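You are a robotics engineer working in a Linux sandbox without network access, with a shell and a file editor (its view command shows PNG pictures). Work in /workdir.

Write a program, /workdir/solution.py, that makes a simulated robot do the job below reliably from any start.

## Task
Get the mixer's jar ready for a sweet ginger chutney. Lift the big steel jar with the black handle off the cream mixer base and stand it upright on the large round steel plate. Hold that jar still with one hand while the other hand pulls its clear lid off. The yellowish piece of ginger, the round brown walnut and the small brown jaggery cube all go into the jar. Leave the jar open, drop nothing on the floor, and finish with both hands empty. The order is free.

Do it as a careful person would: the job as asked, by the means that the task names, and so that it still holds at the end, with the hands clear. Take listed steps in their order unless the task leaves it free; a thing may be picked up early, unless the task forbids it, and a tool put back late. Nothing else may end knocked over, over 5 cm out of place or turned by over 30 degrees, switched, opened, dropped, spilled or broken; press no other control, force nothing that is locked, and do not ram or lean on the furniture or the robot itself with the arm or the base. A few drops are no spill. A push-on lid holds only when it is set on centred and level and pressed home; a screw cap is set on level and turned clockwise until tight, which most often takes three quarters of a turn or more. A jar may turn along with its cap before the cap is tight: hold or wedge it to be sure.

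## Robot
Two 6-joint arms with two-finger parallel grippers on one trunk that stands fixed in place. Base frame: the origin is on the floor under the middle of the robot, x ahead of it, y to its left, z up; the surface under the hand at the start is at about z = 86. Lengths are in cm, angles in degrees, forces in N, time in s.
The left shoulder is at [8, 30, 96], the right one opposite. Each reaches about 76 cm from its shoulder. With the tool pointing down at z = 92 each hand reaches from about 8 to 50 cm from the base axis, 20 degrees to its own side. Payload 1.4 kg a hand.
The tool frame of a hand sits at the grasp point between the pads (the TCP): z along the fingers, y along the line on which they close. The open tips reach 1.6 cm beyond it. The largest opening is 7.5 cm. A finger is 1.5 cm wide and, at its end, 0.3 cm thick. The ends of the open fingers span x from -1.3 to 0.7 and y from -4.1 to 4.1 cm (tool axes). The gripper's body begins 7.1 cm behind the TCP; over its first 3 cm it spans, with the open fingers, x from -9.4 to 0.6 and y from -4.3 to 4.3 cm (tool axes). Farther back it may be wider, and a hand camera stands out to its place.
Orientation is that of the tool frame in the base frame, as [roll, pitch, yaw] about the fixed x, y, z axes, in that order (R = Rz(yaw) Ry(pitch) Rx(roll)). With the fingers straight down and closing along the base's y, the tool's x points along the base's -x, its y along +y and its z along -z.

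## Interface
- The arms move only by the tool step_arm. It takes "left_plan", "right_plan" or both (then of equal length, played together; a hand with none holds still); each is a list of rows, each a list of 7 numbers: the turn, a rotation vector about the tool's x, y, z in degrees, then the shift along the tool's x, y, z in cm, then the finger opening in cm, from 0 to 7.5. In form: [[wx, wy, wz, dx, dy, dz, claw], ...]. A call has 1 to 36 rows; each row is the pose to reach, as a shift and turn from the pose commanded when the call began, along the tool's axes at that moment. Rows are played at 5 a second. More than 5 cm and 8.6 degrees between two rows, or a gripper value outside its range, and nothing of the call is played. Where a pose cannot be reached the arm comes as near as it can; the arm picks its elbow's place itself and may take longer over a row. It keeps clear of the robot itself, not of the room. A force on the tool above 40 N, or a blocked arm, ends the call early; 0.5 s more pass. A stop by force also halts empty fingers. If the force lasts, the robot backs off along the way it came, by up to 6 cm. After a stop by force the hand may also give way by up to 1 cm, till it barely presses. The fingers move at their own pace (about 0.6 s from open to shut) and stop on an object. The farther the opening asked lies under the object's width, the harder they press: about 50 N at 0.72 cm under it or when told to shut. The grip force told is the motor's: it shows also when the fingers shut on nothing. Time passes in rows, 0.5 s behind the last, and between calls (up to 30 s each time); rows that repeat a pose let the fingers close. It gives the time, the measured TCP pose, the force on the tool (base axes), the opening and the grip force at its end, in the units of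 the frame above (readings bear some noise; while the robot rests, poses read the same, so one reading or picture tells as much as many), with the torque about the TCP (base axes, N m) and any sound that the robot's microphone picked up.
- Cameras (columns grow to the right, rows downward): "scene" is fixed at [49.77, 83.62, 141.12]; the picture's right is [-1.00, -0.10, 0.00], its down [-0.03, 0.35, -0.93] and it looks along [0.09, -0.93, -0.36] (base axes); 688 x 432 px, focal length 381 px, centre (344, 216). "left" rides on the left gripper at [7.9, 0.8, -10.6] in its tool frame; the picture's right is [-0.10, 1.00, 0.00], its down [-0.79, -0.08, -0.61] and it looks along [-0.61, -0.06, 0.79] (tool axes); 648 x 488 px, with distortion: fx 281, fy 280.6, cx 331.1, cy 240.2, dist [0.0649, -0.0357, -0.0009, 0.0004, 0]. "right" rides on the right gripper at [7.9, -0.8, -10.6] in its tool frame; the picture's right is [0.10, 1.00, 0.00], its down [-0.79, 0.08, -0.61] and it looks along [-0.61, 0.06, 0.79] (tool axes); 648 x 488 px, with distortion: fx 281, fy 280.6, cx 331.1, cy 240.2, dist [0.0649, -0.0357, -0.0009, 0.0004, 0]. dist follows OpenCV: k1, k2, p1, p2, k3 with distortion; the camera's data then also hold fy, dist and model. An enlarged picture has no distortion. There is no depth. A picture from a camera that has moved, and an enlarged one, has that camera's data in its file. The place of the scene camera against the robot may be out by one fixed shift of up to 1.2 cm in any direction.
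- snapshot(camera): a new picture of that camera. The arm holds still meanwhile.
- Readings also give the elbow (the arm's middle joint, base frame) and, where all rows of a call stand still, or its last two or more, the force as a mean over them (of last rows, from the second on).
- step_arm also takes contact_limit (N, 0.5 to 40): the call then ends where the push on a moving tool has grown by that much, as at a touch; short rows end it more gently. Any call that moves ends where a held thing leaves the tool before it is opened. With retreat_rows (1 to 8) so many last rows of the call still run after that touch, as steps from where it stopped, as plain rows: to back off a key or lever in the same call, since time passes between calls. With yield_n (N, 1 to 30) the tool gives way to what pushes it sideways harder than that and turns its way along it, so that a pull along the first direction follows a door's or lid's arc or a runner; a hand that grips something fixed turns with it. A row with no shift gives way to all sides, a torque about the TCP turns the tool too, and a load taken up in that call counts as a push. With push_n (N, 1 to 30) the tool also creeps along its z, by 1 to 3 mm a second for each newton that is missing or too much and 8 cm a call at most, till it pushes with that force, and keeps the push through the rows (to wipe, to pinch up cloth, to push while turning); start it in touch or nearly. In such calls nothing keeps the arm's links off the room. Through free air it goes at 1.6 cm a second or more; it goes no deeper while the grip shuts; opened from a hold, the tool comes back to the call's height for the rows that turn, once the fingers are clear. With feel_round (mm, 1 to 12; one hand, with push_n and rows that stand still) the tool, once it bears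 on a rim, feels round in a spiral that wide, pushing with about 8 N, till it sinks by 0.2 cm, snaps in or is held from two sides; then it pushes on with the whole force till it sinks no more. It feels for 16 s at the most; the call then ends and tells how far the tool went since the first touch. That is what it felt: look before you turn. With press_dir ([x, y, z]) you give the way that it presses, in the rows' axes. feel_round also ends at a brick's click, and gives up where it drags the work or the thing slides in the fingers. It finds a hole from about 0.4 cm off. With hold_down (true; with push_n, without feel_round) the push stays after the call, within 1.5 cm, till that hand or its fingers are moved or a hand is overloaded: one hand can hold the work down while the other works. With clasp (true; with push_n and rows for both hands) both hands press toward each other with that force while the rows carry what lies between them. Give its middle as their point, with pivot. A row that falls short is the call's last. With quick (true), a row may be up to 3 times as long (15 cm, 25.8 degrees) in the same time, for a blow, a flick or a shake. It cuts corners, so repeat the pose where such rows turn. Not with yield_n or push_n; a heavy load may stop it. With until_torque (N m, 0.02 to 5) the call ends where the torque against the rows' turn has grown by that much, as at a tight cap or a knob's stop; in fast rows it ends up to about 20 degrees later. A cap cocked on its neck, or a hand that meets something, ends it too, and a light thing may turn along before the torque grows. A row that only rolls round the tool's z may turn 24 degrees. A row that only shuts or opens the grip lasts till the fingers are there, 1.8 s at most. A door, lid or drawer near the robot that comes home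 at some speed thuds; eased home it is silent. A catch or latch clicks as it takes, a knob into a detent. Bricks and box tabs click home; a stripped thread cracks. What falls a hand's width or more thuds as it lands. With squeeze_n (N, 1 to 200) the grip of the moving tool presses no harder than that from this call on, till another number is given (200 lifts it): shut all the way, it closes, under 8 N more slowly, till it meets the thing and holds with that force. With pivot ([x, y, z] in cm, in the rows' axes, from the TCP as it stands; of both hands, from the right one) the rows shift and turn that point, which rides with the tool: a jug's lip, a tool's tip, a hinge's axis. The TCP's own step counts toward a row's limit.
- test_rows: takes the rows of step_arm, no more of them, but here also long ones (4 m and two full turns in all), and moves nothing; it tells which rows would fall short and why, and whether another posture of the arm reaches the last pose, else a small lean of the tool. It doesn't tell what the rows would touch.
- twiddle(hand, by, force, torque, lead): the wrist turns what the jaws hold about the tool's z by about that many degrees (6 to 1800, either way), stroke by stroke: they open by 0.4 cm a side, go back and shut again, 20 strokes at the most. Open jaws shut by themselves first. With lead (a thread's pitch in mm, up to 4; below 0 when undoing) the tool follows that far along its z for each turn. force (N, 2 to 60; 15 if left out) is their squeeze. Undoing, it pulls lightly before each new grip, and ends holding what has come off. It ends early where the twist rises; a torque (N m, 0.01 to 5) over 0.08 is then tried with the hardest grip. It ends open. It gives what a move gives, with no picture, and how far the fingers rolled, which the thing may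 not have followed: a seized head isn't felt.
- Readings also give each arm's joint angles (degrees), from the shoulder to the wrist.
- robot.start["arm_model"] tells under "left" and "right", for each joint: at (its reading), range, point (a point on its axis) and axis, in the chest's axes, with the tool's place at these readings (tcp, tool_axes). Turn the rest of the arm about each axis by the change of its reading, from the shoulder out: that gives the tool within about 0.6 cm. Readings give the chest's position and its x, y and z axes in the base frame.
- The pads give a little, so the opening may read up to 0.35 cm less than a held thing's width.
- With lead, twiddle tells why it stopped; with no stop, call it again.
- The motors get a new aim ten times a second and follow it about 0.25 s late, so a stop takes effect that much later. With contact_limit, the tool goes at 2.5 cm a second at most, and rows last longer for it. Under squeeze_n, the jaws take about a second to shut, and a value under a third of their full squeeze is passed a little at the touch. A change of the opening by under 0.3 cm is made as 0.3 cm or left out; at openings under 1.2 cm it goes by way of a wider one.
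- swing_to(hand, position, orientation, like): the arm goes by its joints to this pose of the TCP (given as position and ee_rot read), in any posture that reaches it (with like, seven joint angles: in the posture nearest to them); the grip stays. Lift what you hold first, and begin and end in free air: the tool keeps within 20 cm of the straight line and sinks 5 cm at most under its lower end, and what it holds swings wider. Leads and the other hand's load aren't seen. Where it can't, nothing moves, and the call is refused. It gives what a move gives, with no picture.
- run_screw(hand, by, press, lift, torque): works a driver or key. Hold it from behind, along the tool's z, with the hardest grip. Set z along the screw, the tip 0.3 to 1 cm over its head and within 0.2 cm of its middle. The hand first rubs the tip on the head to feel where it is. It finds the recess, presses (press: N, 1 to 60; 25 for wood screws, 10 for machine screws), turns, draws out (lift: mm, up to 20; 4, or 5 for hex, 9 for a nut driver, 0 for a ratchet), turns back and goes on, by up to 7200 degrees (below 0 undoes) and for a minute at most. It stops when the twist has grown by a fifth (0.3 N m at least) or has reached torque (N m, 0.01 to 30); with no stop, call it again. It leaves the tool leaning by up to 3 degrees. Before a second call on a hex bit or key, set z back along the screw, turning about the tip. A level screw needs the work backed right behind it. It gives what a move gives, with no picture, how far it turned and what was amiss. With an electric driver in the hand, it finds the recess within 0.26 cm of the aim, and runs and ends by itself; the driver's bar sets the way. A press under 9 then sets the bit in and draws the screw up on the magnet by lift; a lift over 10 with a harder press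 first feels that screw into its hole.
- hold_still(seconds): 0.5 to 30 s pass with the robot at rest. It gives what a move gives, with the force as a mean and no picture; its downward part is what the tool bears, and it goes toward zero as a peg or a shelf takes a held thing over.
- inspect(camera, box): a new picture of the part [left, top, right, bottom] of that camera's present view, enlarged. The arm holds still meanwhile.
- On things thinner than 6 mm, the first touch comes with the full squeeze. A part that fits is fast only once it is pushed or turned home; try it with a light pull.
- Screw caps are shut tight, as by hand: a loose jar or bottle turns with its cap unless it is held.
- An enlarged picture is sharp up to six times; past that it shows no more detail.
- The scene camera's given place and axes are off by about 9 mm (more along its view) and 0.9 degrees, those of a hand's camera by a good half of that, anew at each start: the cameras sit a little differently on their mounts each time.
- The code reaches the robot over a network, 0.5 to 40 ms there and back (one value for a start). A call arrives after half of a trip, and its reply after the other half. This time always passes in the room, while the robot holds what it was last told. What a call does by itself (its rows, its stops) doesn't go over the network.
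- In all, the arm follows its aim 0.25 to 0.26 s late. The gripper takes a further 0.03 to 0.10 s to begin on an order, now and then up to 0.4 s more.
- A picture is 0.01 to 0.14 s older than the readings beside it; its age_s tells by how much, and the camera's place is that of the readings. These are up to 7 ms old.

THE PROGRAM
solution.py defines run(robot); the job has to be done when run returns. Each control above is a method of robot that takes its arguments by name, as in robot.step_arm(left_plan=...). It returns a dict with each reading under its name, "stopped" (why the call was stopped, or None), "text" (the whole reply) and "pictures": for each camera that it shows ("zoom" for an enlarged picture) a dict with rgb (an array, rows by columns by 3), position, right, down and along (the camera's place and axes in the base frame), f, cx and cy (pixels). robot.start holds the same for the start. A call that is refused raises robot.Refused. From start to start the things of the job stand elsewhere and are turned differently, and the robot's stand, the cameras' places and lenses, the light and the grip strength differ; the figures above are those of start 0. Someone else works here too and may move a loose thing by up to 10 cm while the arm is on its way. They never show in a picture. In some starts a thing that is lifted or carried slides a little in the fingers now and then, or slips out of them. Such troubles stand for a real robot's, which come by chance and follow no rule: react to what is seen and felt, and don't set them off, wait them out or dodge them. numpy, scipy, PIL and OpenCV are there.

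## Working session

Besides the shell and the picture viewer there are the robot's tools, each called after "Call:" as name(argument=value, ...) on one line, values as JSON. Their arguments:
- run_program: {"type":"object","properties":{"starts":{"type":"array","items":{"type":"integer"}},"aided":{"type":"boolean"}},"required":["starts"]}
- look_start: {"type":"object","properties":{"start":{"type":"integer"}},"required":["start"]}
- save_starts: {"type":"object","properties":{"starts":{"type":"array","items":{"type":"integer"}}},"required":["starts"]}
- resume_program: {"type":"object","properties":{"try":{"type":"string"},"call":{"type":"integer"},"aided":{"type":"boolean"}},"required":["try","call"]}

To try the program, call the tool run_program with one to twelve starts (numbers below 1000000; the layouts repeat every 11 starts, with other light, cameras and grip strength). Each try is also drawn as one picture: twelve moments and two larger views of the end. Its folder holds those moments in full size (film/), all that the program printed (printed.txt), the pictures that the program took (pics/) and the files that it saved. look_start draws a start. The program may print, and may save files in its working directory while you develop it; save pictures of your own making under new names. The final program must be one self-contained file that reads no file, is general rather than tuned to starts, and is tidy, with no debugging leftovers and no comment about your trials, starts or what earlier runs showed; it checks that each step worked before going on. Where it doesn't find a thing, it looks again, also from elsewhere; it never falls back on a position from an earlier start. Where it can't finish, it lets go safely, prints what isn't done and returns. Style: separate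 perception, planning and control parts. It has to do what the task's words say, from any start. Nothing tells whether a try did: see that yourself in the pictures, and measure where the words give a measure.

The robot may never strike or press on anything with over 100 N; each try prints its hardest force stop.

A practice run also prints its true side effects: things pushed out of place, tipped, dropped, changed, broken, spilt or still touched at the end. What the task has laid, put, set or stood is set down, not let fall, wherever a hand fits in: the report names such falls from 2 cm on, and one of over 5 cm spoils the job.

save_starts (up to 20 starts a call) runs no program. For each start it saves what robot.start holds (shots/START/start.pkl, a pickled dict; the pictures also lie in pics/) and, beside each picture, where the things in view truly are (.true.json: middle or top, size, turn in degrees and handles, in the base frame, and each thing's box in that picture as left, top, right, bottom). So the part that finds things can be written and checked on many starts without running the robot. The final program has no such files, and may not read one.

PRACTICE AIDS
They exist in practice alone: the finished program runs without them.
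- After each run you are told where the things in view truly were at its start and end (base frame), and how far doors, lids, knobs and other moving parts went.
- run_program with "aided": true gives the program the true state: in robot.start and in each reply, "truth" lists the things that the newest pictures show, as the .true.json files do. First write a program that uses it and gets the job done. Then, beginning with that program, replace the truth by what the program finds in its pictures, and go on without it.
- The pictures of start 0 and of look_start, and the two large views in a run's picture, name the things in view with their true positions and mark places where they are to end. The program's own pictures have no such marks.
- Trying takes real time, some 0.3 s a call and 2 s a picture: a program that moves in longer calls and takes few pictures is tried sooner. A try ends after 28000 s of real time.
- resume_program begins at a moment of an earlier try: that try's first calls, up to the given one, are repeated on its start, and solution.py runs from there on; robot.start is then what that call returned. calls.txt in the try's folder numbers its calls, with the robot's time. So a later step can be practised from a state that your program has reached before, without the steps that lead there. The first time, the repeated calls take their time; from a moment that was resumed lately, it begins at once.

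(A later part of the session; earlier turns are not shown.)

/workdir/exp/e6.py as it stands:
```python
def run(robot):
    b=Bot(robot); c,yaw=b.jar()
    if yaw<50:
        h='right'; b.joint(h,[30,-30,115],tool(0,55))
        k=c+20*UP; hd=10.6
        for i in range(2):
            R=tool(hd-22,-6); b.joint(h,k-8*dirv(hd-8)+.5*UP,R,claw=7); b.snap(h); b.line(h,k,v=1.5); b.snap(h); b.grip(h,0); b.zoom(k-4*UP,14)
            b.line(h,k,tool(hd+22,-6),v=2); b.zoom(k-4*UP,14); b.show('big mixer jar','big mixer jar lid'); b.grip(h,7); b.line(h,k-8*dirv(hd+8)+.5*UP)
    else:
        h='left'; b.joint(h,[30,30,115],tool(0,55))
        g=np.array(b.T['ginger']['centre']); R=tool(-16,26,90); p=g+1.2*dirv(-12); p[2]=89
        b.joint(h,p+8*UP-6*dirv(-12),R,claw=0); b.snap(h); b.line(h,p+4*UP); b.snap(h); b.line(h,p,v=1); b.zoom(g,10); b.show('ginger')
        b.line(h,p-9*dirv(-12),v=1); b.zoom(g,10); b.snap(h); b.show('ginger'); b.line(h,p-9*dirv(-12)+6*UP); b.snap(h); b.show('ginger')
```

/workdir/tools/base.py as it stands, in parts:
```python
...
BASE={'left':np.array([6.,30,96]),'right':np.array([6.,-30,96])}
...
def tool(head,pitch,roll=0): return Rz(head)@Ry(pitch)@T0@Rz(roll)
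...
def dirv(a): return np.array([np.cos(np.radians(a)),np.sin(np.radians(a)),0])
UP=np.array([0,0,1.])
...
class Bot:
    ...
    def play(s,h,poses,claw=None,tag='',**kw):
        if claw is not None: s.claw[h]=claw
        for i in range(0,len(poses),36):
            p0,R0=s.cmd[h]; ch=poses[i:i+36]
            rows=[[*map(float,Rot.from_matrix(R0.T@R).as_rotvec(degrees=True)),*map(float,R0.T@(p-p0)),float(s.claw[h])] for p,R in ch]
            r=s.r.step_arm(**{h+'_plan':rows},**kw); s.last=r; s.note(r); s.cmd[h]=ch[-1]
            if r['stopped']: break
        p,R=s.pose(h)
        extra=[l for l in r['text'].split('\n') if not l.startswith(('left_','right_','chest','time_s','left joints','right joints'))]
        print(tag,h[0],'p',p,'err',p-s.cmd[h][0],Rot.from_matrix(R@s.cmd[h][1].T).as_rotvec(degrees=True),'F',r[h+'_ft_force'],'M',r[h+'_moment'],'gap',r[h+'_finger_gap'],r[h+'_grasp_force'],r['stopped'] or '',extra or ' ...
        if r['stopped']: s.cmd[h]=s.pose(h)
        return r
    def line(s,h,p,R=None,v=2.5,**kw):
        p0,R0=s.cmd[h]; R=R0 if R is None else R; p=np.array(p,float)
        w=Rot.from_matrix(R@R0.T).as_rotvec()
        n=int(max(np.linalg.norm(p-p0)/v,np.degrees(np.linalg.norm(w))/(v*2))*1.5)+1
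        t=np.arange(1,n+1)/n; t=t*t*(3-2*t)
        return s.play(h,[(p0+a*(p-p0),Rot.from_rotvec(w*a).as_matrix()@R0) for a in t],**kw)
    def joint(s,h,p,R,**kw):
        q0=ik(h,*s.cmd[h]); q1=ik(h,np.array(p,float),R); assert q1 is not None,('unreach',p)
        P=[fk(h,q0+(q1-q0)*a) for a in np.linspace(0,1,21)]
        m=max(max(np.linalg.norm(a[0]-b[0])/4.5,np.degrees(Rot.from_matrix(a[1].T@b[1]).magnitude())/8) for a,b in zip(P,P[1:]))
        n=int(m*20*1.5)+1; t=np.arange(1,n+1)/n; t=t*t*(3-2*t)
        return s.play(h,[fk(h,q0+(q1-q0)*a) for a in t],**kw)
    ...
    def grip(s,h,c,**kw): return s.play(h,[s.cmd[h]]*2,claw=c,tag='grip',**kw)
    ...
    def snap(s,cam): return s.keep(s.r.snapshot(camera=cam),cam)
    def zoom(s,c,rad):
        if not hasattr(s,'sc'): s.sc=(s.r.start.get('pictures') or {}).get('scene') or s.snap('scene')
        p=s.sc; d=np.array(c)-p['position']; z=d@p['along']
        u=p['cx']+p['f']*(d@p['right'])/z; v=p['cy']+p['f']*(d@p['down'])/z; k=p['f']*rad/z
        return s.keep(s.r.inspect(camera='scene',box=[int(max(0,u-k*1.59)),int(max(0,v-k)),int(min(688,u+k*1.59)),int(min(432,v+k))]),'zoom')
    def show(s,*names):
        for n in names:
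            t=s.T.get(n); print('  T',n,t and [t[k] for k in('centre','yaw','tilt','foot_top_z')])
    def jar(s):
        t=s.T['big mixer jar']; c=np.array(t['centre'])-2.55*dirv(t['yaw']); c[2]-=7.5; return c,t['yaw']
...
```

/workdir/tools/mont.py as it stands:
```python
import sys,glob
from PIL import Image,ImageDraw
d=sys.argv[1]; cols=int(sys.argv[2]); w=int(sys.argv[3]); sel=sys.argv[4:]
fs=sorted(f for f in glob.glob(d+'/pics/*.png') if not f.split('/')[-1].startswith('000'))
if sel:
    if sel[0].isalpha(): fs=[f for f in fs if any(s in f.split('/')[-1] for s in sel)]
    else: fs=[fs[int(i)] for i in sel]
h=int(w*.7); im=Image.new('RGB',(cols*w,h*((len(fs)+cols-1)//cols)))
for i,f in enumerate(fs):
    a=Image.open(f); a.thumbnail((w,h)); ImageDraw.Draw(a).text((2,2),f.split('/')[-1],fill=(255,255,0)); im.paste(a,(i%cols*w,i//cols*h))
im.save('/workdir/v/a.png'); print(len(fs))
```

Call:
run_program(starts=[21,0], aided=true)

```text
start 21: the program ran to its end; ended at 32 s after 21 calls; force stops 0; side effects: none; picture: runs/013_start21/film.png
truly, at the start (base frame, cm): big mixer jar middle [75.0, -18.0, 108.5], turned -9.0 degrees; steel plate middle [62.6, 9.3, 86.8], turned -179.0 degrees; ginger middle [60.9, 30.5, 87.1], turned -8.0 degrees; walnut middle [57.7, 37.2, 87.5], turned -62.0 degrees; jaggery cube middle [68.1, 28.4, 87.1], turned -86.0 degrees; mixer grinder middle [72.4, -17.3, 94.2], turned 121.0 degrees; spice top drawer middle [68.2, -31.0, 66.4], slid to 0.0 (shut 0.0, open 40.0); plate top drawer middle [66.1, 24.9, 63.1], slid to 0.0 (shut 0.0, open 40.0); mixer grinder cord middle [81.0, -17.4, 86.9]; steel tumbler middle [81.9, 38.8, 90.3], turned -179.0 degrees; lime middle [78.1, 51.2, 87.8],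 turned -56.0 degrees
truly, at the end (base frame, cm): big mixer jar middle [75.0, -18.0, 108.5], turned -9.0 degrees; steel plate middle [62.6, 9.3, 86.8], turned -179.0 degrees; ginger middle [60.9, 30.5, 87.1], turned -8.0 degrees; walnut middle [57.7, 37.2, 87.5], turned -62.0 degrees; jaggery cube middle [68.1, 28.4, 87.1], turned -86.0 degrees; big mixer jar lid middle [72.5, -17.6, 118.0], turned -9.0 degrees; mixer grinder middle [72.4, -17.3, 94.2], turned 121.0 degrees; mixer speed knob middle [82.1, -11.4, 91.9], turned to -60.0 degrees (shut -60.0, open 60.0); mixer grinder cord middle [81.0, -17.4, 86.9]; plate top drawer middle [66.1, 24.9, 63.1], slid to 0.0 (shut 0.0, open 40.0); steel tumbler middle [81.9, 38.8, 90.3], turned -179.0 degrees; lime middle [78.1, 51.2, 87.8], turned -56.0 degrees
truly, parts that move: spice top drawer slides from 0 (shut) to 400 (open) mm: 0 at the start, 0 to 0 on the way, 0 at the end; plate top drawer slides from 0 (shut) to 400 (open) mm: 0 at the start, 0 to 0 on the way, 0 at the end; mixer speed knob turns from -60 (shut) to 60 (open) degrees: -60 at the start, -60 to -60 on the way, -60 at the end
 r p [ 30.3 -30.  114.8] err [ 0.3  0.  -0.2] [0.2 0.2 0.3] F [0.5, -0.7, -1.9] M [0.0, -0.06, 0.05] gap 7.51 0.1  
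 r p [ 64.3 -18.2 121.5] err [-0.2 -0.3 -0. ] [0.  0.7 0.4] F [-4.7, -2.7, -1.9] M [0.0, 0.02, 0.06] gap 7.0 0.1  
 r p [ 72.2 -17.6 121.6] err [-0.3  0.   0.6] [ 0.2 -0.5 -0.3] F [-10.2, -2.9, -4.6] M [0.03, -0.08, -0.08] gap 7.0 0.1  
grip r p [ 72.2 -17.6 121.6] err [-0.3  0.   0.6] [ 0.2 -0.6 -0.2] F [-1.9, -0.1, -0.5] M [-0.01, 0.01, -0.06] gap 0.0 43.0  
 r p [ 72.3 -17.5 121.5] err [-0.2  0.1  0.5] [ 0.1 -0.8 -0.4] F [-3.1, 0.5, -2.2] M [-0.01, -0.04, -0.02] gap 0.0 42.8  
  T big mixer jar [[75.0, -18.0, 108.5], -9.0, 0, [101.0, 116.0]]
  T big mixer jar lid [[72.5, -17.6, 118.0], -9.0, 0, [116.0, 120.0]]
grip r p [ 72.3 -17.5 121.5] err [-0.2  0.1  0.5] [ 0.1 -0.8 -0.5] F [-0.2, 0.4, -0.5] M [0.0, 0.02, -0.02] gap 7.0 0.0  
 r p [ 65.4 -19.9 120.7] err [ 0.5  0.2 -0.8] [-0.3  0.8 -0.2] F [8.0, -0.2, 2.7] M [-0.01, 0.09, -0.05] gap 7.0 0.0  
 r p [ 64.9 -18.  120.7] err [ 0.4 -0.  -0.8] [0.  0.8 0.3] F [6.8, 1.4, 0.9] M [0.03, 0.04, 0.05] gap 7.0 0.0  
 r p [ 72.2 -17.6 121.5] err [-0.3  0.   0.5] [ 0.2 -0.6 -0.2] F [-9.0, -1.7, -4.4] M [0.04, -0.04, -0.03] gap 7.0 0.0  
grip r p [ 72.3 -17.5 121.6] err [-0.2  0.1  0.6] [ 0.3 -0.6 -0.1] F [-5.3, -0.9, -1.4] M [-0.03, -0.04, -0.01] gap 0.0 44.4  
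 r p [ 72.3 -17.5 121.5] err [-0.2  0.1  0.5] [-0.2 -0.8 -0.2] F [-14.4, -0.1, -7.4] M [-0.01, -0.15, -0.07] gap 0.0 44.6  
  T big mixer jar [[75.0, -18.0, 108.5], -9.0, 0, [101.0, 116.0]]
  T big mixer jar lid [[72.5, -17.6, 118.0], -9.0, 0, [116.0, 120.0]]
grip r p [ 72.3 -17.4 121.6] err [-0.2  0.2  0.6] [-0.2 -0.8 -0.1] F [1.6, 0.2, 1.4] M [-0.01, 0.03, -0.02] gap 7.0 0.0  
 r p [ 65.3 -20.1 120.8] err [ 0.4  0.1 -0.7] [-0.1  0.6  0.1] F [7.5, 1.3, 3.6] M [-0.01, 0.1, -0.03] gap 7.0 0.0

start 0: the program ran to its end; ended at 16 s after 12 calls; force stops 0; side effects: none; picture: runs/013_start0/film.png
truly, at the start (base frame, cm): big mixer jar middle [63.9, -25.5, 108.5], turned 116.0 degrees; steel plate middle [57.9, -0.2, 86.8], turned 176.0 degrees; ginger middle [77.3, 14.8, 87.1], turned -114.0 degrees; walnut middle [54.1, 31.6, 87.5], turned 63.0 degrees; jaggery cube middle [67.8, 14.4, 87.1], turned -87.0 degrees; mixer grinder middle [65.2, -27.7, 94.2], turned 116.0 degrees; spice top drawer middle [59.7, -40.9, 66.4], slid to 0.0 (shut 0.0, open 40.0); mixer grinder cord middle [73.7, -28.5, 86.9]; mixer speed knob middle [75.4, -22.7, 91.9], turned to -60.0 degrees (shut -60.0, open 60.0); plate top drawer middle [62.8, 15.0, 63.1], slid to 0.0 (shut 0.0, open 40.0); big mixer jar lid middle [65.0, -27.8, 118.0], turned 116.0 degrees; lime middle [77.3, 40.1, 87.8], turned -61.0 degrees; steel tumbler middle [79.9, 27.3, 90.3], turned 176.0 degrees; lime middle [77.2, 45.6, 88.0], turned -49.0 degrees; spice third drawer middle [59.7, -40.9, 49.8], slid to 0.0 (shut 0.0, open 40.0)
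truly, at the end (base frame, cm): big mixer jar middle [63.9, -25.5, 108.5], turned 116.0 degrees; steel plate middle [57.9, -0.2, 86.8], turned 176.0 degrees; ginger middle [71.1, 16.4, 87.1], turned -115.0 degrees; walnut middle [54.1, 31.6, 87.5], turned 63.0 degrees; jaggery cube middle [63.9, 15.8, 87.1], turned -86.0 degrees; steel tumbler middle [79.9, 27.3, 90.3], turned 176.0 degrees; lime middle [77.3, 40.1, 87.8], turned -61.0 degrees; puri press lid middle [94.6, 14.8, 100.7], turned to 105.0 degrees (shut 0.0, open 105.0); mixer grinder middle [65.2, -27.7, 94.2], turned 116.0 degrees; puri press middle [93.7, 2.2, 87.8], turned -94.0 degrees; lime half middle [85.0, 42.5, 87.2], turned -94.0 degrees; plate top drawer middle [62.8, 15.0, 63.1], slid to 0.0 (shut 0.0, open 40.0); spice top drawer middle [59.7, -40.9, 66.4], slid to 0.0 (shut 0.0, open 40.0); lime half middle [91.0, 42.1, 87.2], turned -94.0 degrees; mixer grinder cord middle [73.7, -28.5, 86.9]; mixer speed knob middle [75.4, -22.7, 91.9], turned to -60.0 degrees (shut -60.0, open 60.0)
truly, parts that move: spice top drawer slides from 0 (shut) to 400 (open) mm: 0 at the start, 0 to 0 on the way, 0 at the end; mixer speed knob turns from -60 (shut) to 60 (open) degrees: -60 at the start, -60 to -60 on the way, -60 at the end; plate top drawer slides from 0 (shut) to 400 (open) mm: 0 at the start, 0 to 0 on the way, 0 at the end; spice third drawer slides from 0 (shut) to 400 (open) mm: 0 at the start, 0 to 0 on the way, 0 at the end; puri press lid turns from 0 (shut) to 105 (open) degrees: 105 at the start, 105 to 105 on the way, 105 at the end; lime press plunger slides from 0 (shut) to 78 (open) mm: -0 at the start, -0 to -0 on the way, -0 at the end
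 l p [ 30.2  30.  114.7] err [ 0.2 -0.  -0.3] [0.2 0.6 0.2] F [-0.2, 1.0, -1.6] M [-0.03, -0.07, -0.06] gap 7.49 0.1  
 l p [72.4 16.2 97.4] err [-0.2  0.4  0.4] [ 0.  -0.   0.4] F [-3.6, 2.1, 0.4] M [-0.01, 0.1, -0.02] gap 0.0 34.2  
 l p [78.5 14.4 93.6] err [-0.  -0.1  0.6] [-0.1 -0.7  0.1] F [-11.0, 2.3, 0.5] M [-0.03, -0.04, 0.05] gap 0.0 34.7  
 l p [78.5 14.6 90.2] err [0.  0.  1.2] [-0.2 -0.6  0.2] F [-0.4, -0.4, 2.7] M [0.0, 0.14, 0.07] gap 0.0 34.7  
  T ginger [[77.3, 14.8, 87.1], -114.0, 0, [86.0, 88.3]]
 l p [70.5 16.4 90.2] err [0.8 0.  1.2] [-0.5 -2.6  0.1] F [9.5, -2.1, -1.5] M [0.02, 0.01, -0.01] gap 0.0 34.5  
  T ginger [[71.0, 16.5, 87.2], -114.0, 8, [85.8, 88.7]]
 l p [69.6 16.7 93.7] err [-0.1  0.3 -1.3] [0.4 1.  0.1] F [-1.6, 1.1, -2.4] M [0.02, -0.05, -0.05] gap 0.0 34.6  
  T ginger [[71.1, 16.4, 87.1], -115.0, 0, [86.0, 88.3]]
```

```bash
cd /workdir
python3 tools/mont.py runs/013_start21 3 500 0 1 2
```

```text
3
```

View /workdir/v/a.png

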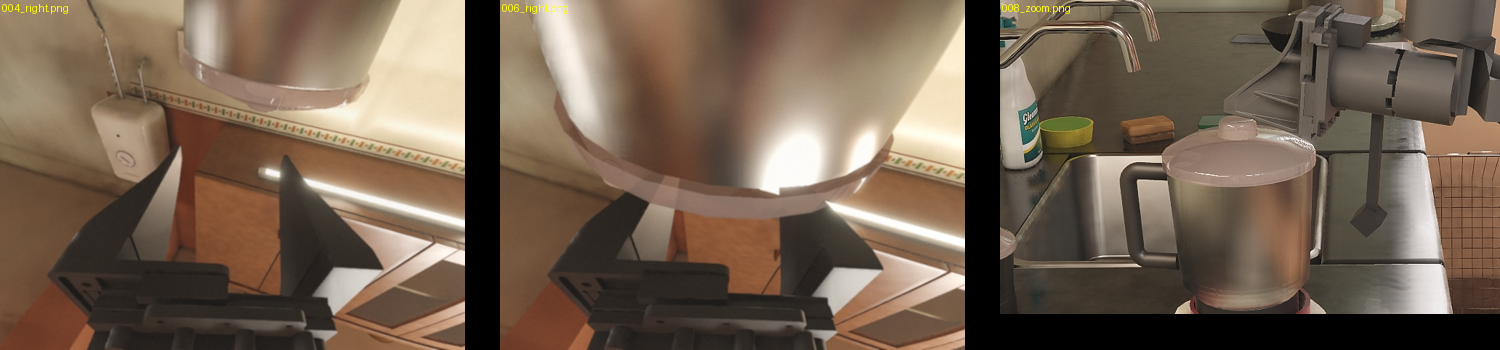

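```bash
cd /workdir; sed -i "s/^        print(tag,h\[0\]/        if not getattr(s,'quiet',0) or r['stopped'] or extra: print(tag,h[0]/" tools/base.py; cat > exp/e7.py <<'E'
def run(robot):
    b=Bot(robot); b.quiet=1; c,yaw=b.jar()
    def look(h,hd,pitch,r=24,z=115,snap=True):
        p=BASE[h]+r*dirv(hd); p[2]=z; b.joint(h,p,tool(hd,pitch))
        if snap: b.snap(h)
    look('left',0,55); look('right',0,55); b.snap('scene')
    look('right',35,55); d=c-BASE['right']; look('right',min(40,np.degrees(np.arctan2(d[1],d[0]))),30,26,112); look('right',-35,55); look('right',0,55,snap=False)
    look('left',-35,55); d=c-BASE['left']; look('left',np.degrees(np.arctan2(d[1],d[0])),30,26,112); look('left',40,55); look('left',80,55)
    for n in ('walnut','jaggery cube','ginger'):
        d=np.array(b.T[n]['centre'])-BASE['left']; r=np.hypot(d[0],d[1])
        look('left',np.degrees(np.arctan2(d[1],d[0])),50 if r>55 else 60,max(22,min(r-9,58)),98)
    look('left',20,55,snap=False)
    if yaw<50:
        h='right'; b.quiet=0
        k=c+17.8*UP; hd=10.6
        for i in range(2):
            R=tool(hd-24,-3); b.joint(h,k-8*dirv(hd-8)+1.5*UP,R,claw=7); b.snap(h); b.line(h,k,v=1.5); b.grip(h,0); b.zoom(k-4*UP,14)
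            b.line(h,k,tool(hd+24,-3),v=2); b.zoom(k-4*UP,14); b.show('big mixer jar','big mixer jar lid'); b.quiet=1; b.grip(h,7); b.line(h,k-8*dirv(hd+8)+1.5*UP)
    else:
        h='right' if c[1]<10 else 'left'; R=tool(yaw-90 if h=='right' else 45,20); g=c+10.8*dirv(yaw)+8.3*UP
        b.joint(h,g-20*R[:,2],R); b.snap(h); b.line(h,g-10*R[:,2]); b.snap(h)
E
cat tools/base.py exp/e7.py > solution.py
```

```text
(no output)
```

Call:
run_program(starts=[22,1,2,4,5,6,7,8,9,10], aided=true)

```text
start 22: the program ran to its end; ended at 40 s after 31 calls; force stops 0; side effects: none; picture: runs/014_start22/film.png
truly, at the start (base frame, cm): big mixer jar middle [63.9, -25.5, 108.5], turned 116.0 degrees; steel plate middle [57.9, -0.2, 86.8], turned 176.0 degrees; ginger middle [77.3, 14.8, 87.1], turned -114.0 degrees; walnut middle [54.1, 31.6, 87.5], turned 63.0 degrees; jaggery cube middle [67.8, 14.4, 87.1], turned -87.0 degrees; mixer grinder middle [65.2, -27.7, 94.2], turned 116.0 degrees; spice top drawer middle [59.7, -40.9, 66.4], slid to 0.0 (shut 0.0, open 40.0); mixer grinder cord middle [73.7, -28.5, 86.9]; mixer speed knob middle [75.4, -22.7, 91.9], turned to -60.0 degrees (shut -60.0, open 60.0); plate top drawer middle [62.8, 15.0, 63.1], slid to 0.0 (shut 0.0, open 40.0); big mixer jar lid middle [65.0, -27.8, 118.0], turned 116.0 degrees; lime middle [77.3, 40.1, 87.8], turned -61.0 degrees; steel tumbler middle [79.9, 27.3, 90.3], turned 176.0 degrees; lime middle [77.2, 45.6, 88.0], turned -49.0 degrees; spice third drawer middle [59.7, -40.9, 49.8], slid to 0.0 (shut 0.0, open 40.0)
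truly, at the end (base frame, cm): big mixer jar middle [63.9, -25.5, 108.5], turned 116.0 degrees; steel plate middle [57.9, -0.2, 86.8], turned 176.0 degrees; ginger middle [77.3, 14.8, 87.1], turned -114.0 degrees; walnut middle [54.1, 31.6, 87.5], turned 63.0 degrees; jaggery cube middle [67.8, 14.4, 87.1], turned -87.0 degrees; big mixer jar lid middle [65.0, -27.8, 118.0], turned 116.0 degrees; mixer grinder middle [65.2, -27.7, 94.2], turned 116.0 degrees; mixer speed knob middle [75.4, -22.7, 91.9], turned to -60.0 degrees (shut -60.0, open 60.0); mixer grinder cord middle [73.7, -28.5, 86.9]
truly, parts that move: spice top drawer slides from 0 (shut) to 400 (open) mm: 0 at the start, 0 to 0 on the way, 0 at the end; mixer speed knob turns from -60 (shut) to 60 (open) degrees: -60 at the start, -60 to -60 on the way, -60 at the end; plate top drawer slides from 0 (shut) to 400 (open) mm: 0 at the start, 0 to 0 on the way, 0 at the end; spice third drawer slides from 0 (shut) to 400 (open) mm: 0 at the start, 0 to 0 on the way, 0 at the end; puri press lid turns from 0 (shut) to 105 (open) degrees: 105 at the start, 105 to 105 on the way, 105 at the end; lime press plunger slides from 0 (shut) to 78 (open) mm: -0 at the start, -0 to -0 on the way, -0 at the end

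start 1: the program ran to its end; ended at 38 s after 31 calls; force stops 0; side effects: none; picture: runs/014_start1/film.png
truly, at the start (base frame, cm): big mixer jar middle [66.8, -16.5, 108.5], turned 119.0 degrees; steel plate middle [59.4, 8.4, 86.8], turned 179.0 degrees; ginger middle [56.3, 38.7, 87.1], turned 136.0 degrees; walnut middle [58.2, 30.4, 87.5], turned -26.0 degrees; jaggery cube middle [65.3, 25.1, 87.1], turned -128.0 degrees; mixer grinder middle [68.2, -18.6, 94.2], turned 119.0 degrees; spice top drawer middle [63.5, -32.2, 66.4], slid to 0.0 (shut 0.0, open 40.0); plate top drawer middle [63.4, 23.8, 63.1], slid to 0.0 (shut 0.0, open 40.0); mixer grinder cord middle [76.8, -19.0, 86.9]; steel tumbler middle [79.7, 37.1, 90.3], turned 179.0 degrees; lime middle [76.4, 49.7, 87.8], turned -58.0 degrees; big mixer jar lid middle [68.0, -18.7, 118.0], turned 119.0 degrees; mixer speed knob middle [78.1, -13.1, 91.9], turned to -60.0 degrees (shut -60.0, open 60.0); lime middle [76.0, 55.2, 88.0], turned -46.0 degrees
truly, at the end (base frame, cm): big mixer jar middle [66.8, -16.5, 108.5], turned 119.0 degrees; steel plate middle [59.4, 8.4, 86.8], turned 179.0 degrees; ginger middle [56.3, 38.7, 87.1], turned 136.0 degrees; walnut middle [58.2, 30.4, 87.5], turned -26.0 degrees; jaggery cube middle [65.3, 25.1, 87.1], turned -128.0 degrees; big mixer jar lid middle [68.0, -18.7, 118.0], turned 119.0 degrees; mixer grinder middle [68.2, -18.6, 94.2], turned 119.0 degrees; mixer speed knob middle [78.1, -13.1, 91.9], turned to -60.0 degrees (shut -60.0, open 60.0); mixer grinder cord middle [76.8, -19.0, 86.9]; mixer grinder plug middle [93.1, -12.8, 88.1], turned -177.0 degrees
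truly, parts that move: spice top drawer slides from 0 (shut) to 400 (open) mm: 0 at the start, 0 to 0 on the way, 0 at the end; plate top drawer slides from 0 (shut) to 400 (open) mm: 0 at the start, 0 to 0 on the way, 0 at the end; mixer speed knob turns from -60 (shut) to 60 (open) degrees: -60 at the start, -60 to -60 on the way, -60 at the end; puri press lid turns from 0 (shut) to 105 (open) degrees: 105 at the start, 105 to 105 on the way, 105 at the end

start 2: the program ran to its end; ended at 36 s after 31 calls; force stops 0; side effects: none; picture: runs/014_start2/film.png
truly, at the start (base frame, cm): big mixer jar middle [67.2, -10.6, 108.5], turned 125.0 degrees; steel plate middle [57.4, 13.4, 86.8], turned -175.0 degrees; ginger middle [62.5, 50.3, 87.1], turned 170.0 degrees; walnut middle [48.5, 48.3, 87.5], turned -96.0 degrees; jaggery cube middle [47.9, 39.2, 87.1], turned -59.0 degrees; plate top drawer middle [59.9, 29.2, 63.1], slid to 0.0 (shut 0.0, open 40.0); spice top drawer middle [65.5, -26.5, 66.4], slid to 0.0 (shut 0.0, open 40.0); mixer grinder middle [68.8, -12.6, 94.2], turned 125.0 degrees; steel tumbler middle [74.8, 44.0, 90.3], turned -175.0 degrees; lime middle [70.3, 56.2, 87.8], turned -52.0 degrees; mixer grinder cord middle [77.4, -12.1, 86.9]; lime middle [69.3, 61.6, 88.0], turned -40.0 degrees; big mixer jar lid middle [68.7, -12.7, 118.0], turned 125.0 degrees
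truly, at the end (base frame, cm): big mixer jar middle [67.2, -10.6, 108.5], turned 125.0 degrees; steel plate middle [57.4, 13.4, 86.8], turned -175.0 degrees; ginger middle [62.5, 50.3, 87.1], turned 170.0 degrees; walnut middle [48.5, 48.3, 87.5], turned -96.0 degrees; jaggery cube middle [47.9, 39.2, 87.1], turned -59.0 degrees; big mixer jar lid middle [68.7, -12.7, 118.0], turned 125.0 degrees; mixer grinder middle [68.8, -12.6, 94.2], turned 125.0 degrees; mixer speed knob middle [78.2, -6.1, 91.9], turned to -60.0 degrees (shut -60.0, open 60.0); mixer grinder cord middle [77.4, -12.1, 86.9]
truly, parts that move: plate top drawer slides from 0 (shut) to 400 (open) mm: 0 at the start, 0 to 0 on the way, 0 at the end; spice top drawer slides from 0 (shut) to 400 (open) mm: 0 at the start, 0 to 0 on the way, 0 at the end; puri press lid turns from 0 (shut) to 105 (open) degrees: 105 at the start, 105 to 105 on the way, 105 at the end; lime press plunger slides from 0 (shut) to 78 (open) mm: -0 at the start, -0 to -0 on the way, -0 at the end; mixer speed knob turns from -60 (shut) to 60 (open) degrees: -60 at the start, -60 to -60 on the way, -60 at the end

start 4: the program ran to its end; ended at 43 s after 31 calls; force stops 0; side effects: none; picture: runs/014_start4/film.png
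truly, at the start (base frame, cm): big mixer jar middle [67.4, -30.6, 108.5], turned 113.0 degrees; steel plate middle [75.2, -5.1, 86.8], turned 79.0 degrees; ginger middle [76.1, 17.8, 87.1], turned 85.0 degrees; walnut middle [59.0, 3.2, 87.5], turned 92.0 degrees; jaggery cube middle [66.3, 23.1, 87.1], turned -154.0 degrees; mixer grinder middle [68.6, -32.9, 94.2], turned 113.0 degrees; spice top drawer middle [62.4, -45.8, 66.4], slid to 0.0 (shut 0.0, open 40.0); mixer grinder cord middle [77.1, -34.2, 86.9]; mixer speed knob middle [79.1, -28.4, 91.9], turned to -60.0 degrees (shut -60.0, open 60.0); big mixer jar lid middle [68.4, -33.0, 118.0], turned 113.0 degrees; plate top drawer middle [68.4, 9.8, 63.1], slid to 0.0 (shut 0.0, open 40.0); lime middle [84.1, 34.1, 87.8], turned -64.0 degrees
truly, at the end (base frame, cm): big mixer jar middle [67.4, -30.6, 108.5], turned 113.0 degrees; steel plate middle [75.2, -5.1, 86.8], turned 79.0 degrees; ginger middle [76.1, 17.8, 87.1], turned 85.0 degrees; walnut middle [59.0, 3.2, 87.5], turned 92.0 degrees; jaggery cube middle [66.3, 23.1, 87.1], turned -154.0 degrees; big mixer jar lid middle [68.4, -33.0, 118.0], turned 113.0 degrees; mixer grinder middle [68.6, -32.9, 94.2], turned 113.0 degrees; mixer speed knob middle [79.1, -28.4, 91.9], turned to -60.0 degrees (shut -60.0, open 60.0); mixer grinder cord middle [77.1, -34.2, 86.9]
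truly, parts that move: spice top drawer slides from 0 (shut) to 400 (open) mm: 0 at the start, 0 to 0 on the way, 0 at the end; mixer speed knob turns from -60 (shut) to 60 (open) degrees: -60 at the start, -60 to -60 on the way, -60 at the end; plate top drawer slides from 0 (shut) to 400 (open) mm: 0 at the start, 0 to 0 on the way, 0 at the end; puri press lid turns from 0 (shut) to 105 (open) degrees: 105 at the start, 105 to 105 on the way, 105 at the end

start 5: the program ran to its end; ended at 41 s after 31 calls; force stops 0; side effects: none; picture: runs/014_start5/film.png
truly, at the start (base frame, cm): big mixer jar middle [72.2, -26.9, 108.5], turned 124.0 degrees; steel plate middle [62.6, -2.7, 86.8], turned -176.0 degrees; ginger middle [72.7, 16.8, 87.1], turned -17.0 degrees; walnut middle [66.8, 26.2, 87.5], turned -106.0 degrees; jaggery cube middle [59.0, 14.8, 87.1], turned -49.0 degrees; mixer grinder middle [73.8, -28.8, 94.2], turned 124.0 degrees; spice top drawer middle [70.2, -42.7, 66.4], slid to 0.0 (shut 0.0, open 40.0); steel tumbler middle [80.4, 27.7, 90.3], turned -176.0 degrees; plate top drawer middle [65.3, 13.1, 63.1], slid to 0.0 (shut 0.0, open 40.0); mixer grinder cord middle [82.3, -28.5, 86.9]; mixer speed knob middle [83.2, -22.4, 91.9], turned to -60.0 degrees (shut -60.0, open 60.0); big mixer jar lid middle [73.6, -28.9, 118.0], turned 124.0 degrees
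truly, at the end (base frame, cm): big mixer jar middle [72.2, -26.9, 108.5], turned 124.0 degrees; steel plate middle [62.6, -2.7, 86.8], turned -176.0 degrees; ginger middle [72.7, 16.8, 87.1], turned -17.0 degrees; walnut middle [66.8, 26.2, 87.5], turned -106.0 degrees; jaggery cube middle [59.0, 14.8, 87.1], turned -49.0 degrees; big mixer jar lid middle [73.6, -28.9, 118.0], turned 124.0 degrees; mixer grinder middle [73.8, -28.8, 94.2], turned 124.0 degrees; mixer speed knob middle [83.2, -22.4, 91.9], turned to -60.0 degrees (shut -60.0, open 60.0); mixer grinder cord middle [82.3, -28.5, 86.9]; mixer grinder plug middle [98.0, -20.9, 88.1], turned -172.0 degrees
truly, parts that move: spice top drawer slides from 0 (shut) to 400 (open) mm: 0 at the start, 0 to 0 on the way, 0 at the end; plate top drawer slides from 0 (shut) to 400 (open) mm: 0 at the start, 0 to 0 on the way, 0 at the end; mixer speed knob turns from -60 (shut) to 60 (open) degrees: -60 at the start, -60 to -60 on the way, -60 at the end; puri press lid turns from 0 (shut) to 105 (open) degrees: 105 at the start, 105 to 105 on the way, 105 at the end; lime press plunger slides from 0 (shut) to 78 (open) mm: -0 at the start, -0 to -0 on the way, -0 at the end

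start 6: the program ran to its end; ended at 38 s after 31 calls; force stops 0; side effects: none; picture: runs/014_start6/film.png
truly, at the start (base frame, cm): big mixer jar middle [56.2, 40.5, 108.5], turned 171.0 degrees; steel plate middle [32.1, 50.3, 86.8], turned -129.0 degrees; ginger middle [9.3, 78.4, 87.1], turned 172.0 degrees; walnut middle [14.2, 53.0, 87.5], turned 172.0 degrees; jaggery cube middle [23.7, 65.2, 87.1], turned 114.0 degrees; mixer grinder middle [58.8, 40.3, 94.2], turned 171.0 degrees; mixer grinder cord middle [64.4, 46.8, 86.9]; mixer speed knob middle [60.6, 51.5, 91.9], turned to -60.0 degrees (shut -60.0, open 60.0); spice top drawer middle [66.4, 28.2, 66.4], slid to 0.0 (shut 0.0, open 40.0); big mixer jar lid middle [58.7, 40.1, 118.0], turned 171.0 degrees; mixer grinder plug middle [69.7, 63.4, 88.1], turned -126.0 degrees
truly, at the end (base frame, cm): big mixer jar middle [56.2, 40.5, 108.5], turned 171.0 degrees; steel plate middle [32.1, 50.3, 86.8], turned -129.0 degrees; ginger middle [9.3, 78.4, 87.1], turned 172.0 degrees; walnut middle [14.2, 53.0, 87.5], turned 172.0 degrees; jaggery cube middle [23.7, 65.2, 87.1], turned 114.0 degrees; big mixer jar lid middle [58.7, 40.1, 118.0], turned 171.0 degrees; mixer grinder middle [58.8, 40.3, 94.2], turned 171.0 degrees; mixer speed knob middle [60.6, 51.5, 91.9], turned to -60.0 degrees (shut -60.0, open 60.0); mixer grinder cord middle [64.4, 46.8, 86.9]
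truly, parts that move: mixer speed knob turns from -60 (shut) to 60 (open) degrees: -60 at the start, -60 to -60 on the way, -60 at the end; spice top drawer slides from 0 (shut) to 400 (open) mm: 0 at the start, 0 to 0 on the way, 0 at the end; plate top drawer slides from 0 (shut) to 400 (open) mm: 0 at the start, 0 to 0 on the way, 0 at the end; puri press lid turns from 0 (shut) to 105 (open) degrees: 105 at the start, 105 to 105 on the way, 105 at the end; lime press plunger slides from 0 (shut) to 78 (open) mm: -0 at the start, -0 to -0 on the way, -0 at the end

start 7: the program ran to its end; ended at 39 s after 31 calls; force stops 0; side effects: none; picture: runs/014_start7/film.png
truly, at the start (base frame, cm): big mixer jar middle [67.7, -20.9, 108.5], turned 122.0 degrees; steel plate middle [59.3, 3.6, 86.8], turned -178.0 degrees; ginger middle [62.8, 36.6, 87.1], turned 121.0 degrees; walnut middle [55.4, 25.0, 87.5], turned -11.0 degrees; jaggery cube middle [62.4, 29.6, 87.1], turned 147.0 degrees; mixer grinder middle [69.2, -23.0, 94.2], turned 122.0 degrees; spice top drawer middle [65.0, -36.7, 66.4], slid to 0.0 (shut 0.0, open 40.0); plate top drawer middle [62.7, 19.2, 63.1], slid to 0.0 (shut 0.0, open 40.0); lime middle [74.6, 45.6, 87.8], turned -55.0 degrees; mixer grinder cord middle [77.8, -23.0, 86.9]; steel tumbler middle [78.5, 33.2, 90.3], turned -178.0 degrees; lime middle [74.0, 51.1, 88.0], turned -43.0 degrees; big mixer jar lid middle [69.0, -23.1, 118.0], turned 122.0 degrees
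truly, at the end (base frame, cm): big mixer jar middle [67.7, -20.9, 108.5], turned 122.0 degrees; steel plate middle [59.3, 3.6, 86.8], turned -178.0 degrees; ginger middle [62.8, 36.6, 87.1], turned 121.0 degrees; walnut middle [55.4, 25.0, 87.5], turned -11.0 degrees; jaggery cube middle [62.4, 29.6, 87.1], turned 147.0 degrees; big mixer jar lid middle [69.0, -23.1, 118.0], turned 122.0 degrees; mixer grinder middle [69.2, -23.0, 94.2], turned 122.0 degrees; mixer grinder cord middle [77.8, -23.0, 86.9]
truly, parts that move: spice top drawer slides from 0 (shut) to 400 (open) mm: 0 at the start, 0 to 0 on the way, 0 at the end; plate top drawer slides from 0 (shut) to 400 (open) mm: 0 at the start, 0 to 0 on the way, 0 at the end; mixer speed knob turns from -60 (shut) to 60 (open) degrees: -60 at the start, -60 to -60 on the way, -60 at the end; puri press lid turns from 0 (shut) to 105 (open) degrees: 105 at the start, 105 to 105 on the way, 105 at the end

start 8: the program ran to its end; ended at 40 s after 31 calls; force stops 0; side effects: none; picture: runs/014_start8/film.png
truly, at the start (base frame, cm): big mixer jar middle [66.2, -30.1, 108.5], turned 113.0 degrees; steel plate middle [67.3, -3.5, 86.8], turned -97.0 degrees; ginger middle [64.4, 18.3, 87.1], turned -21.0 degrees; walnut middle [60.1, 28.8, 87.5], turned -75.0 degrees; jaggery cube middle [54.5, 14.7, 87.1], turned 130.0 degrees; mixer grinder middle [67.4, -32.3, 94.2], turned 113.0 degrees; spice top drawer middle [61.3, -45.3, 66.4], slid to 0.0 (shut 0.0, open 40.0); mixer grinder cord middle [75.9, -33.6, 86.9]; mixer speed knob middle [77.9, -27.8, 91.9], turned to -60.0 degrees (shut -60.0, open 60.0); big mixer jar lid middle [67.2, -32.4, 118.0], turned 113.0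 degrees; plate top drawer middle [67.2, 10.4, 63.1], slid to 0.0 (shut 0.0, open 40.0); lime middle [82.8, 34.7, 87.8], turned -64.0 degrees
truly, at the end (base frame, cm): big mixer jar middle [66.2, -30.1, 108.5], turned 113.0 degrees; steel plate middle [67.3, -3.5, 86.8], turned -97.0 degrees; ginger middle [64.4, 18.3, 87.1], turned -21.0 degrees; walnut middle [60.1, 28.8, 87.5], turned -75.0 degrees; jaggery cube middle [54.5, 14.7, 87.1], turned 130.0 degrees; big mixer jar lid middle [67.2, -32.4, 118.0], turned 113.0 degrees; mixer grinder middle [67.4, -32.3, 94.2], turned 113.0 degrees; mixer speed knob middle [77.9, -27.8, 91.9], turned to -60.0 degrees (shut -60.0, open 60.0); mixer grinder cord middle [75.9, -33.6, 86.9]
truly, parts that move: spice top drawer slides from 0 (shut) to 400 (open) mm: 0 at the start, 0 to 0 on the way, 0 at the end; mixer speed knob turns from -60 (shut) to 60 (open) degrees: -60 at the start, -60 to -60 on the way, -60 at the end; plate top drawer slides from 0 (shut) to 400 (open) mm: 0 at the start, 0 to 0 on the way, 0 at the end

start 9: the program ran to its end; ended at 38 s after 31 calls; force stops 0; side effects: none; picture: runs/014_start9/film.png
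truly, at the start (base frame, cm): big mixer jar middle [66.6, -18.4, 108.5], turned 119.0 degrees; steel plate middle [59.5, 7.5, 86.8], turned 2.0 degrees; ginger middle [70.3, 35.3, 87.1], turned -151.0 degrees; walnut middle [56.4, 26.0, 87.5], turned -87.0 degrees; jaggery cube middle [63.2, 34.1, 87.1], turned 62.0 degrees; mixer grinder middle [68.0, -20.5, 94.2], turned 119.0 degrees; spice top drawer middle [63.1, -34.0, 66.4], slid to 0.0 (shut 0.0, open 40.0); plate top drawer middle [63.6, 22.0, 63.1], slid to 0.0 (shut 0.0, open 40.0); mixer grinder cord middle [76.5, -20.9, 86.9]; steel tumbler middle [80.0, 35.2, 90.3], turned 179.0 degrees; mixer speed knob middle [78.0, -15.0, 91.9], turned to -60.0 degrees (shut -60.0, open 60.0); lime middle [76.8, 47.7, 87.8], turned -58.0 degrees; big mixer jar lid middle [67.8, -20.6, 118.0], turned 119.0 degrees; lime middle [76.4, 53.3, 88.0], turned -46.0 degrees
truly, at the end (base frame, cm): big mixer jar middle [66.6, -18.4, 108.5], turned 119.0 degrees; steel plate middle [59.5, 7.5, 86.8], turned 2.0 degrees; ginger middle [70.3, 35.3, 87.1], turned -151.0 degrees; walnut middle [56.4, 26.0, 87.5], turned -87.0 degrees; jaggery cube middle [63.2, 34.1, 87.1], turned 62.0 degrees; big mixer jar lid middle [67.8, -20.6, 118.0], turned 119.0 degrees; mixer grinder middle [68.0, -20.5, 94.2], turned 119.0 degrees; mixer speed knob middle [78.0, -15.0, 91.9], turned to -60.0 degrees (shut -60.0, open 60.0); mixer grinder cord middle [76.5, -20.9, 86.9]
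truly, parts that move: spice top drawer slides from 0 (shut) to 400 (open) mm: 0 at the start, 0 to 0 on the way, 0 at the end; plate top drawer slides from 0 (shut) to 400 (open) mm: 0 at the start, 0 to 0 on the way, 0 at the end; mixer speed knob turns from -60 (shut) to 60 (open) degrees: -60 at the start, -60 to -60 on the way, -60 at the end; puri press lid turns from 0 (shut) to 105 (open) degrees: 105 at the start, 105 to 105 on the way, 105 at the end; lime press plunger slides from 0 (shut) to 78 (open) mm: -0 at the start, -0 to -0 on the way, -0 at the end

start 10: the program ran to its end; ended at 62 s after 45 calls; force stops 0; side effects: none; picture: runs/014_start10/film.png
truly, at the start (base frame, cm): big mixer jar middle [75.0, -18.0, 108.5], turned -9.0 degrees; steel plate middle [62.6, 9.3, 86.8], turned -179.0 degrees; ginger middle [60.9, 30.5, 87.1], turned -8.0 degrees; walnut middle [57.7, 37.2, 87.5], turned -62.0 degrees; jaggery cube middle [68.1, 28.4, 87.1], turned -86.0 degrees; mixer grinder middle [72.4, -17.3, 94.2], turned 121.0 degrees; spice top drawer middle [68.2, -31.0, 66.4], slid to 0.0 (shut 0.0, open 40.0); plate top drawer middle [66.1, 24.9, 63.1], slid to 0.0 (shut 0.0, open 40.0); mixer grinder cord middle [81.0, -17.4, 86.9]; steel tumbler middle [81.9, 38.8, 90.3], turned -179.0 degrees; lime middle [78.1, 51.2, 87.8], turned -56.0 degrees
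truly, at the end (base frame, cm): big mixer jar middle [72.4, -15.2, 108.5], turned 86.0 degrees; steel plate middle [62.6, 9.3, 86.8], turned -179.0 degrees; ginger middle [60.9, 30.5, 87.1], turned -8.0 degrees; walnut middle [57.7, 37.2, 87.5], turned -62.0 degrees; jaggery cube middle [68.1, 28.4, 87.1], turned -86.0 degrees; big mixer jar lid middle [72.2, -17.7, 118.0], turned 87.0 degrees; mixer grinder middle [72.4, -17.3, 94.2], turned 121.0 degrees; mixer speed knob middle [82.1, -11.4, 91.9], turned to -60.0 degrees (shut -60.0, open 60.0); mixer grinder cord middle [81.0, -17.4, 86.9]; mixer grinder plug middle [97.0, -10.6, 88.1], turned -175.0 degrees
truly, parts that move: spice top drawer slides from 0 (shut) to 400 (open) mm: 0 at the start, 0 to 0 on the way, 0 at the end; plate top drawer slides from 0 (shut) to 400 (open) mm: 0 at the start, 0 to 0 on the way, 0 at the end; puri press lid turns from 0 (shut) to 105 (open) degrees: 105 at the start, 105 to 105 on the way, 105 at the end; mixer speed knob turns from -60 (shut) to 60 (open) degrees: -60 at the start, -60 to -60 on the way, -60 at the end
 r p [ 64.2 -18.2 120.3] err [-0.3 -0.3 -0. ] [0.  0.6 0.2] F [-9.7, -3.3, -5.1] M [-0.04, 0.05, 0.03] gap 7.0 0.0  
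 r p [ 72.2 -17.6 119.5] err [-0.3  0.   0.7] [ 0.2 -0.6 -0.2] F [-14.6, -5.3, -6.5] M [0.01, -0.12, -0.03] gap 7.0 0.0  
grip r p [ 72.2 -17.7 119.8] err [-0.3 -0.1  1. ] [ 0.6 -1.4 -0.3] F [-0.7, -0.5, 1.3] M [0.05, 0.09, 0.07] gap 3.43 58.2  
 r p [ 72.1 -17.8 119.9] err [-0.4 -0.2  1.1] [ 0.1 -0.8 -0.5] F [-10.4, -0.6, 0.9] M [0.01, 0.05, -0.07] gap 3.43 57.3  
  T big mixer jar [[74.7, -15.9, 108.6], 38.0, 2, [100.7, 116.5]]
  T big mixer jar lid [[73.0, -17.2, 118.2], 39.0, 2, [115.9, 120.5]]
  T big mixer jar [[72.9, -15.0, 108.6], 86.0, 2, [100.8, 116.4]]
  T big mixer jar lid [[72.9, -17.3, 118.2], 86.0, 2, [115.9, 120.5]]
```

```bash
cd /workdir
mkdir -p data; for s in 22 1 2 4 5 6 7 8 9 10; do mv runs/014_start$s/log.pkl data/s$s.pkl; done; ls -la data | head -4; df -h /workdir | tail -1
cat > tools/view.py <<'E'
import numpy as np, cv2
def sheet(ims,cols,w,name='/workdir/v/a.png',asp=.753):
    h=int(w*asp); out=np.zeros((h*((len(ims)+cols-1)//cols),cols*w,3),np.uint8)
    for i,a in enumerate(ims):
        if a.ndim==2: a=np.dstack([a]*3)
        s=min(w/a.shape[1],h/a.shape[0]); a=cv2.resize(np.ascontiguousarray(a),(int(a.shape[1]*s),int(a.shape[0]*s)),interpolation=cv2.INTER_AREA)
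        out[i//cols*h:i//cols*h+a.shape[0],i%cols*w:i%cols*w+a.shape[1]]=a
    cv2.imwrite(name,out[...,::-1])
E
python3 -c "
import sys,pickle; sys.path.insert(0,'tools'); from view import *
L=pickle.load(open('data/s22.pkl','rb'))
sheet([e['pic']['rgb'][::-1,::-1] for e in L if e['cam']!='scene'][:],4,400)
"
```

```text
total 142332
drwxr-xr-x  2 agent agent     4096 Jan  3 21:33 .
drwxr-xr-x 10 agent agent     4096 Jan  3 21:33 ..
-rw-r--r--  1 agent agent 14213361 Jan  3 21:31 s1.pkl
/dev/vda        252G  1.9G   80G   3% /
```

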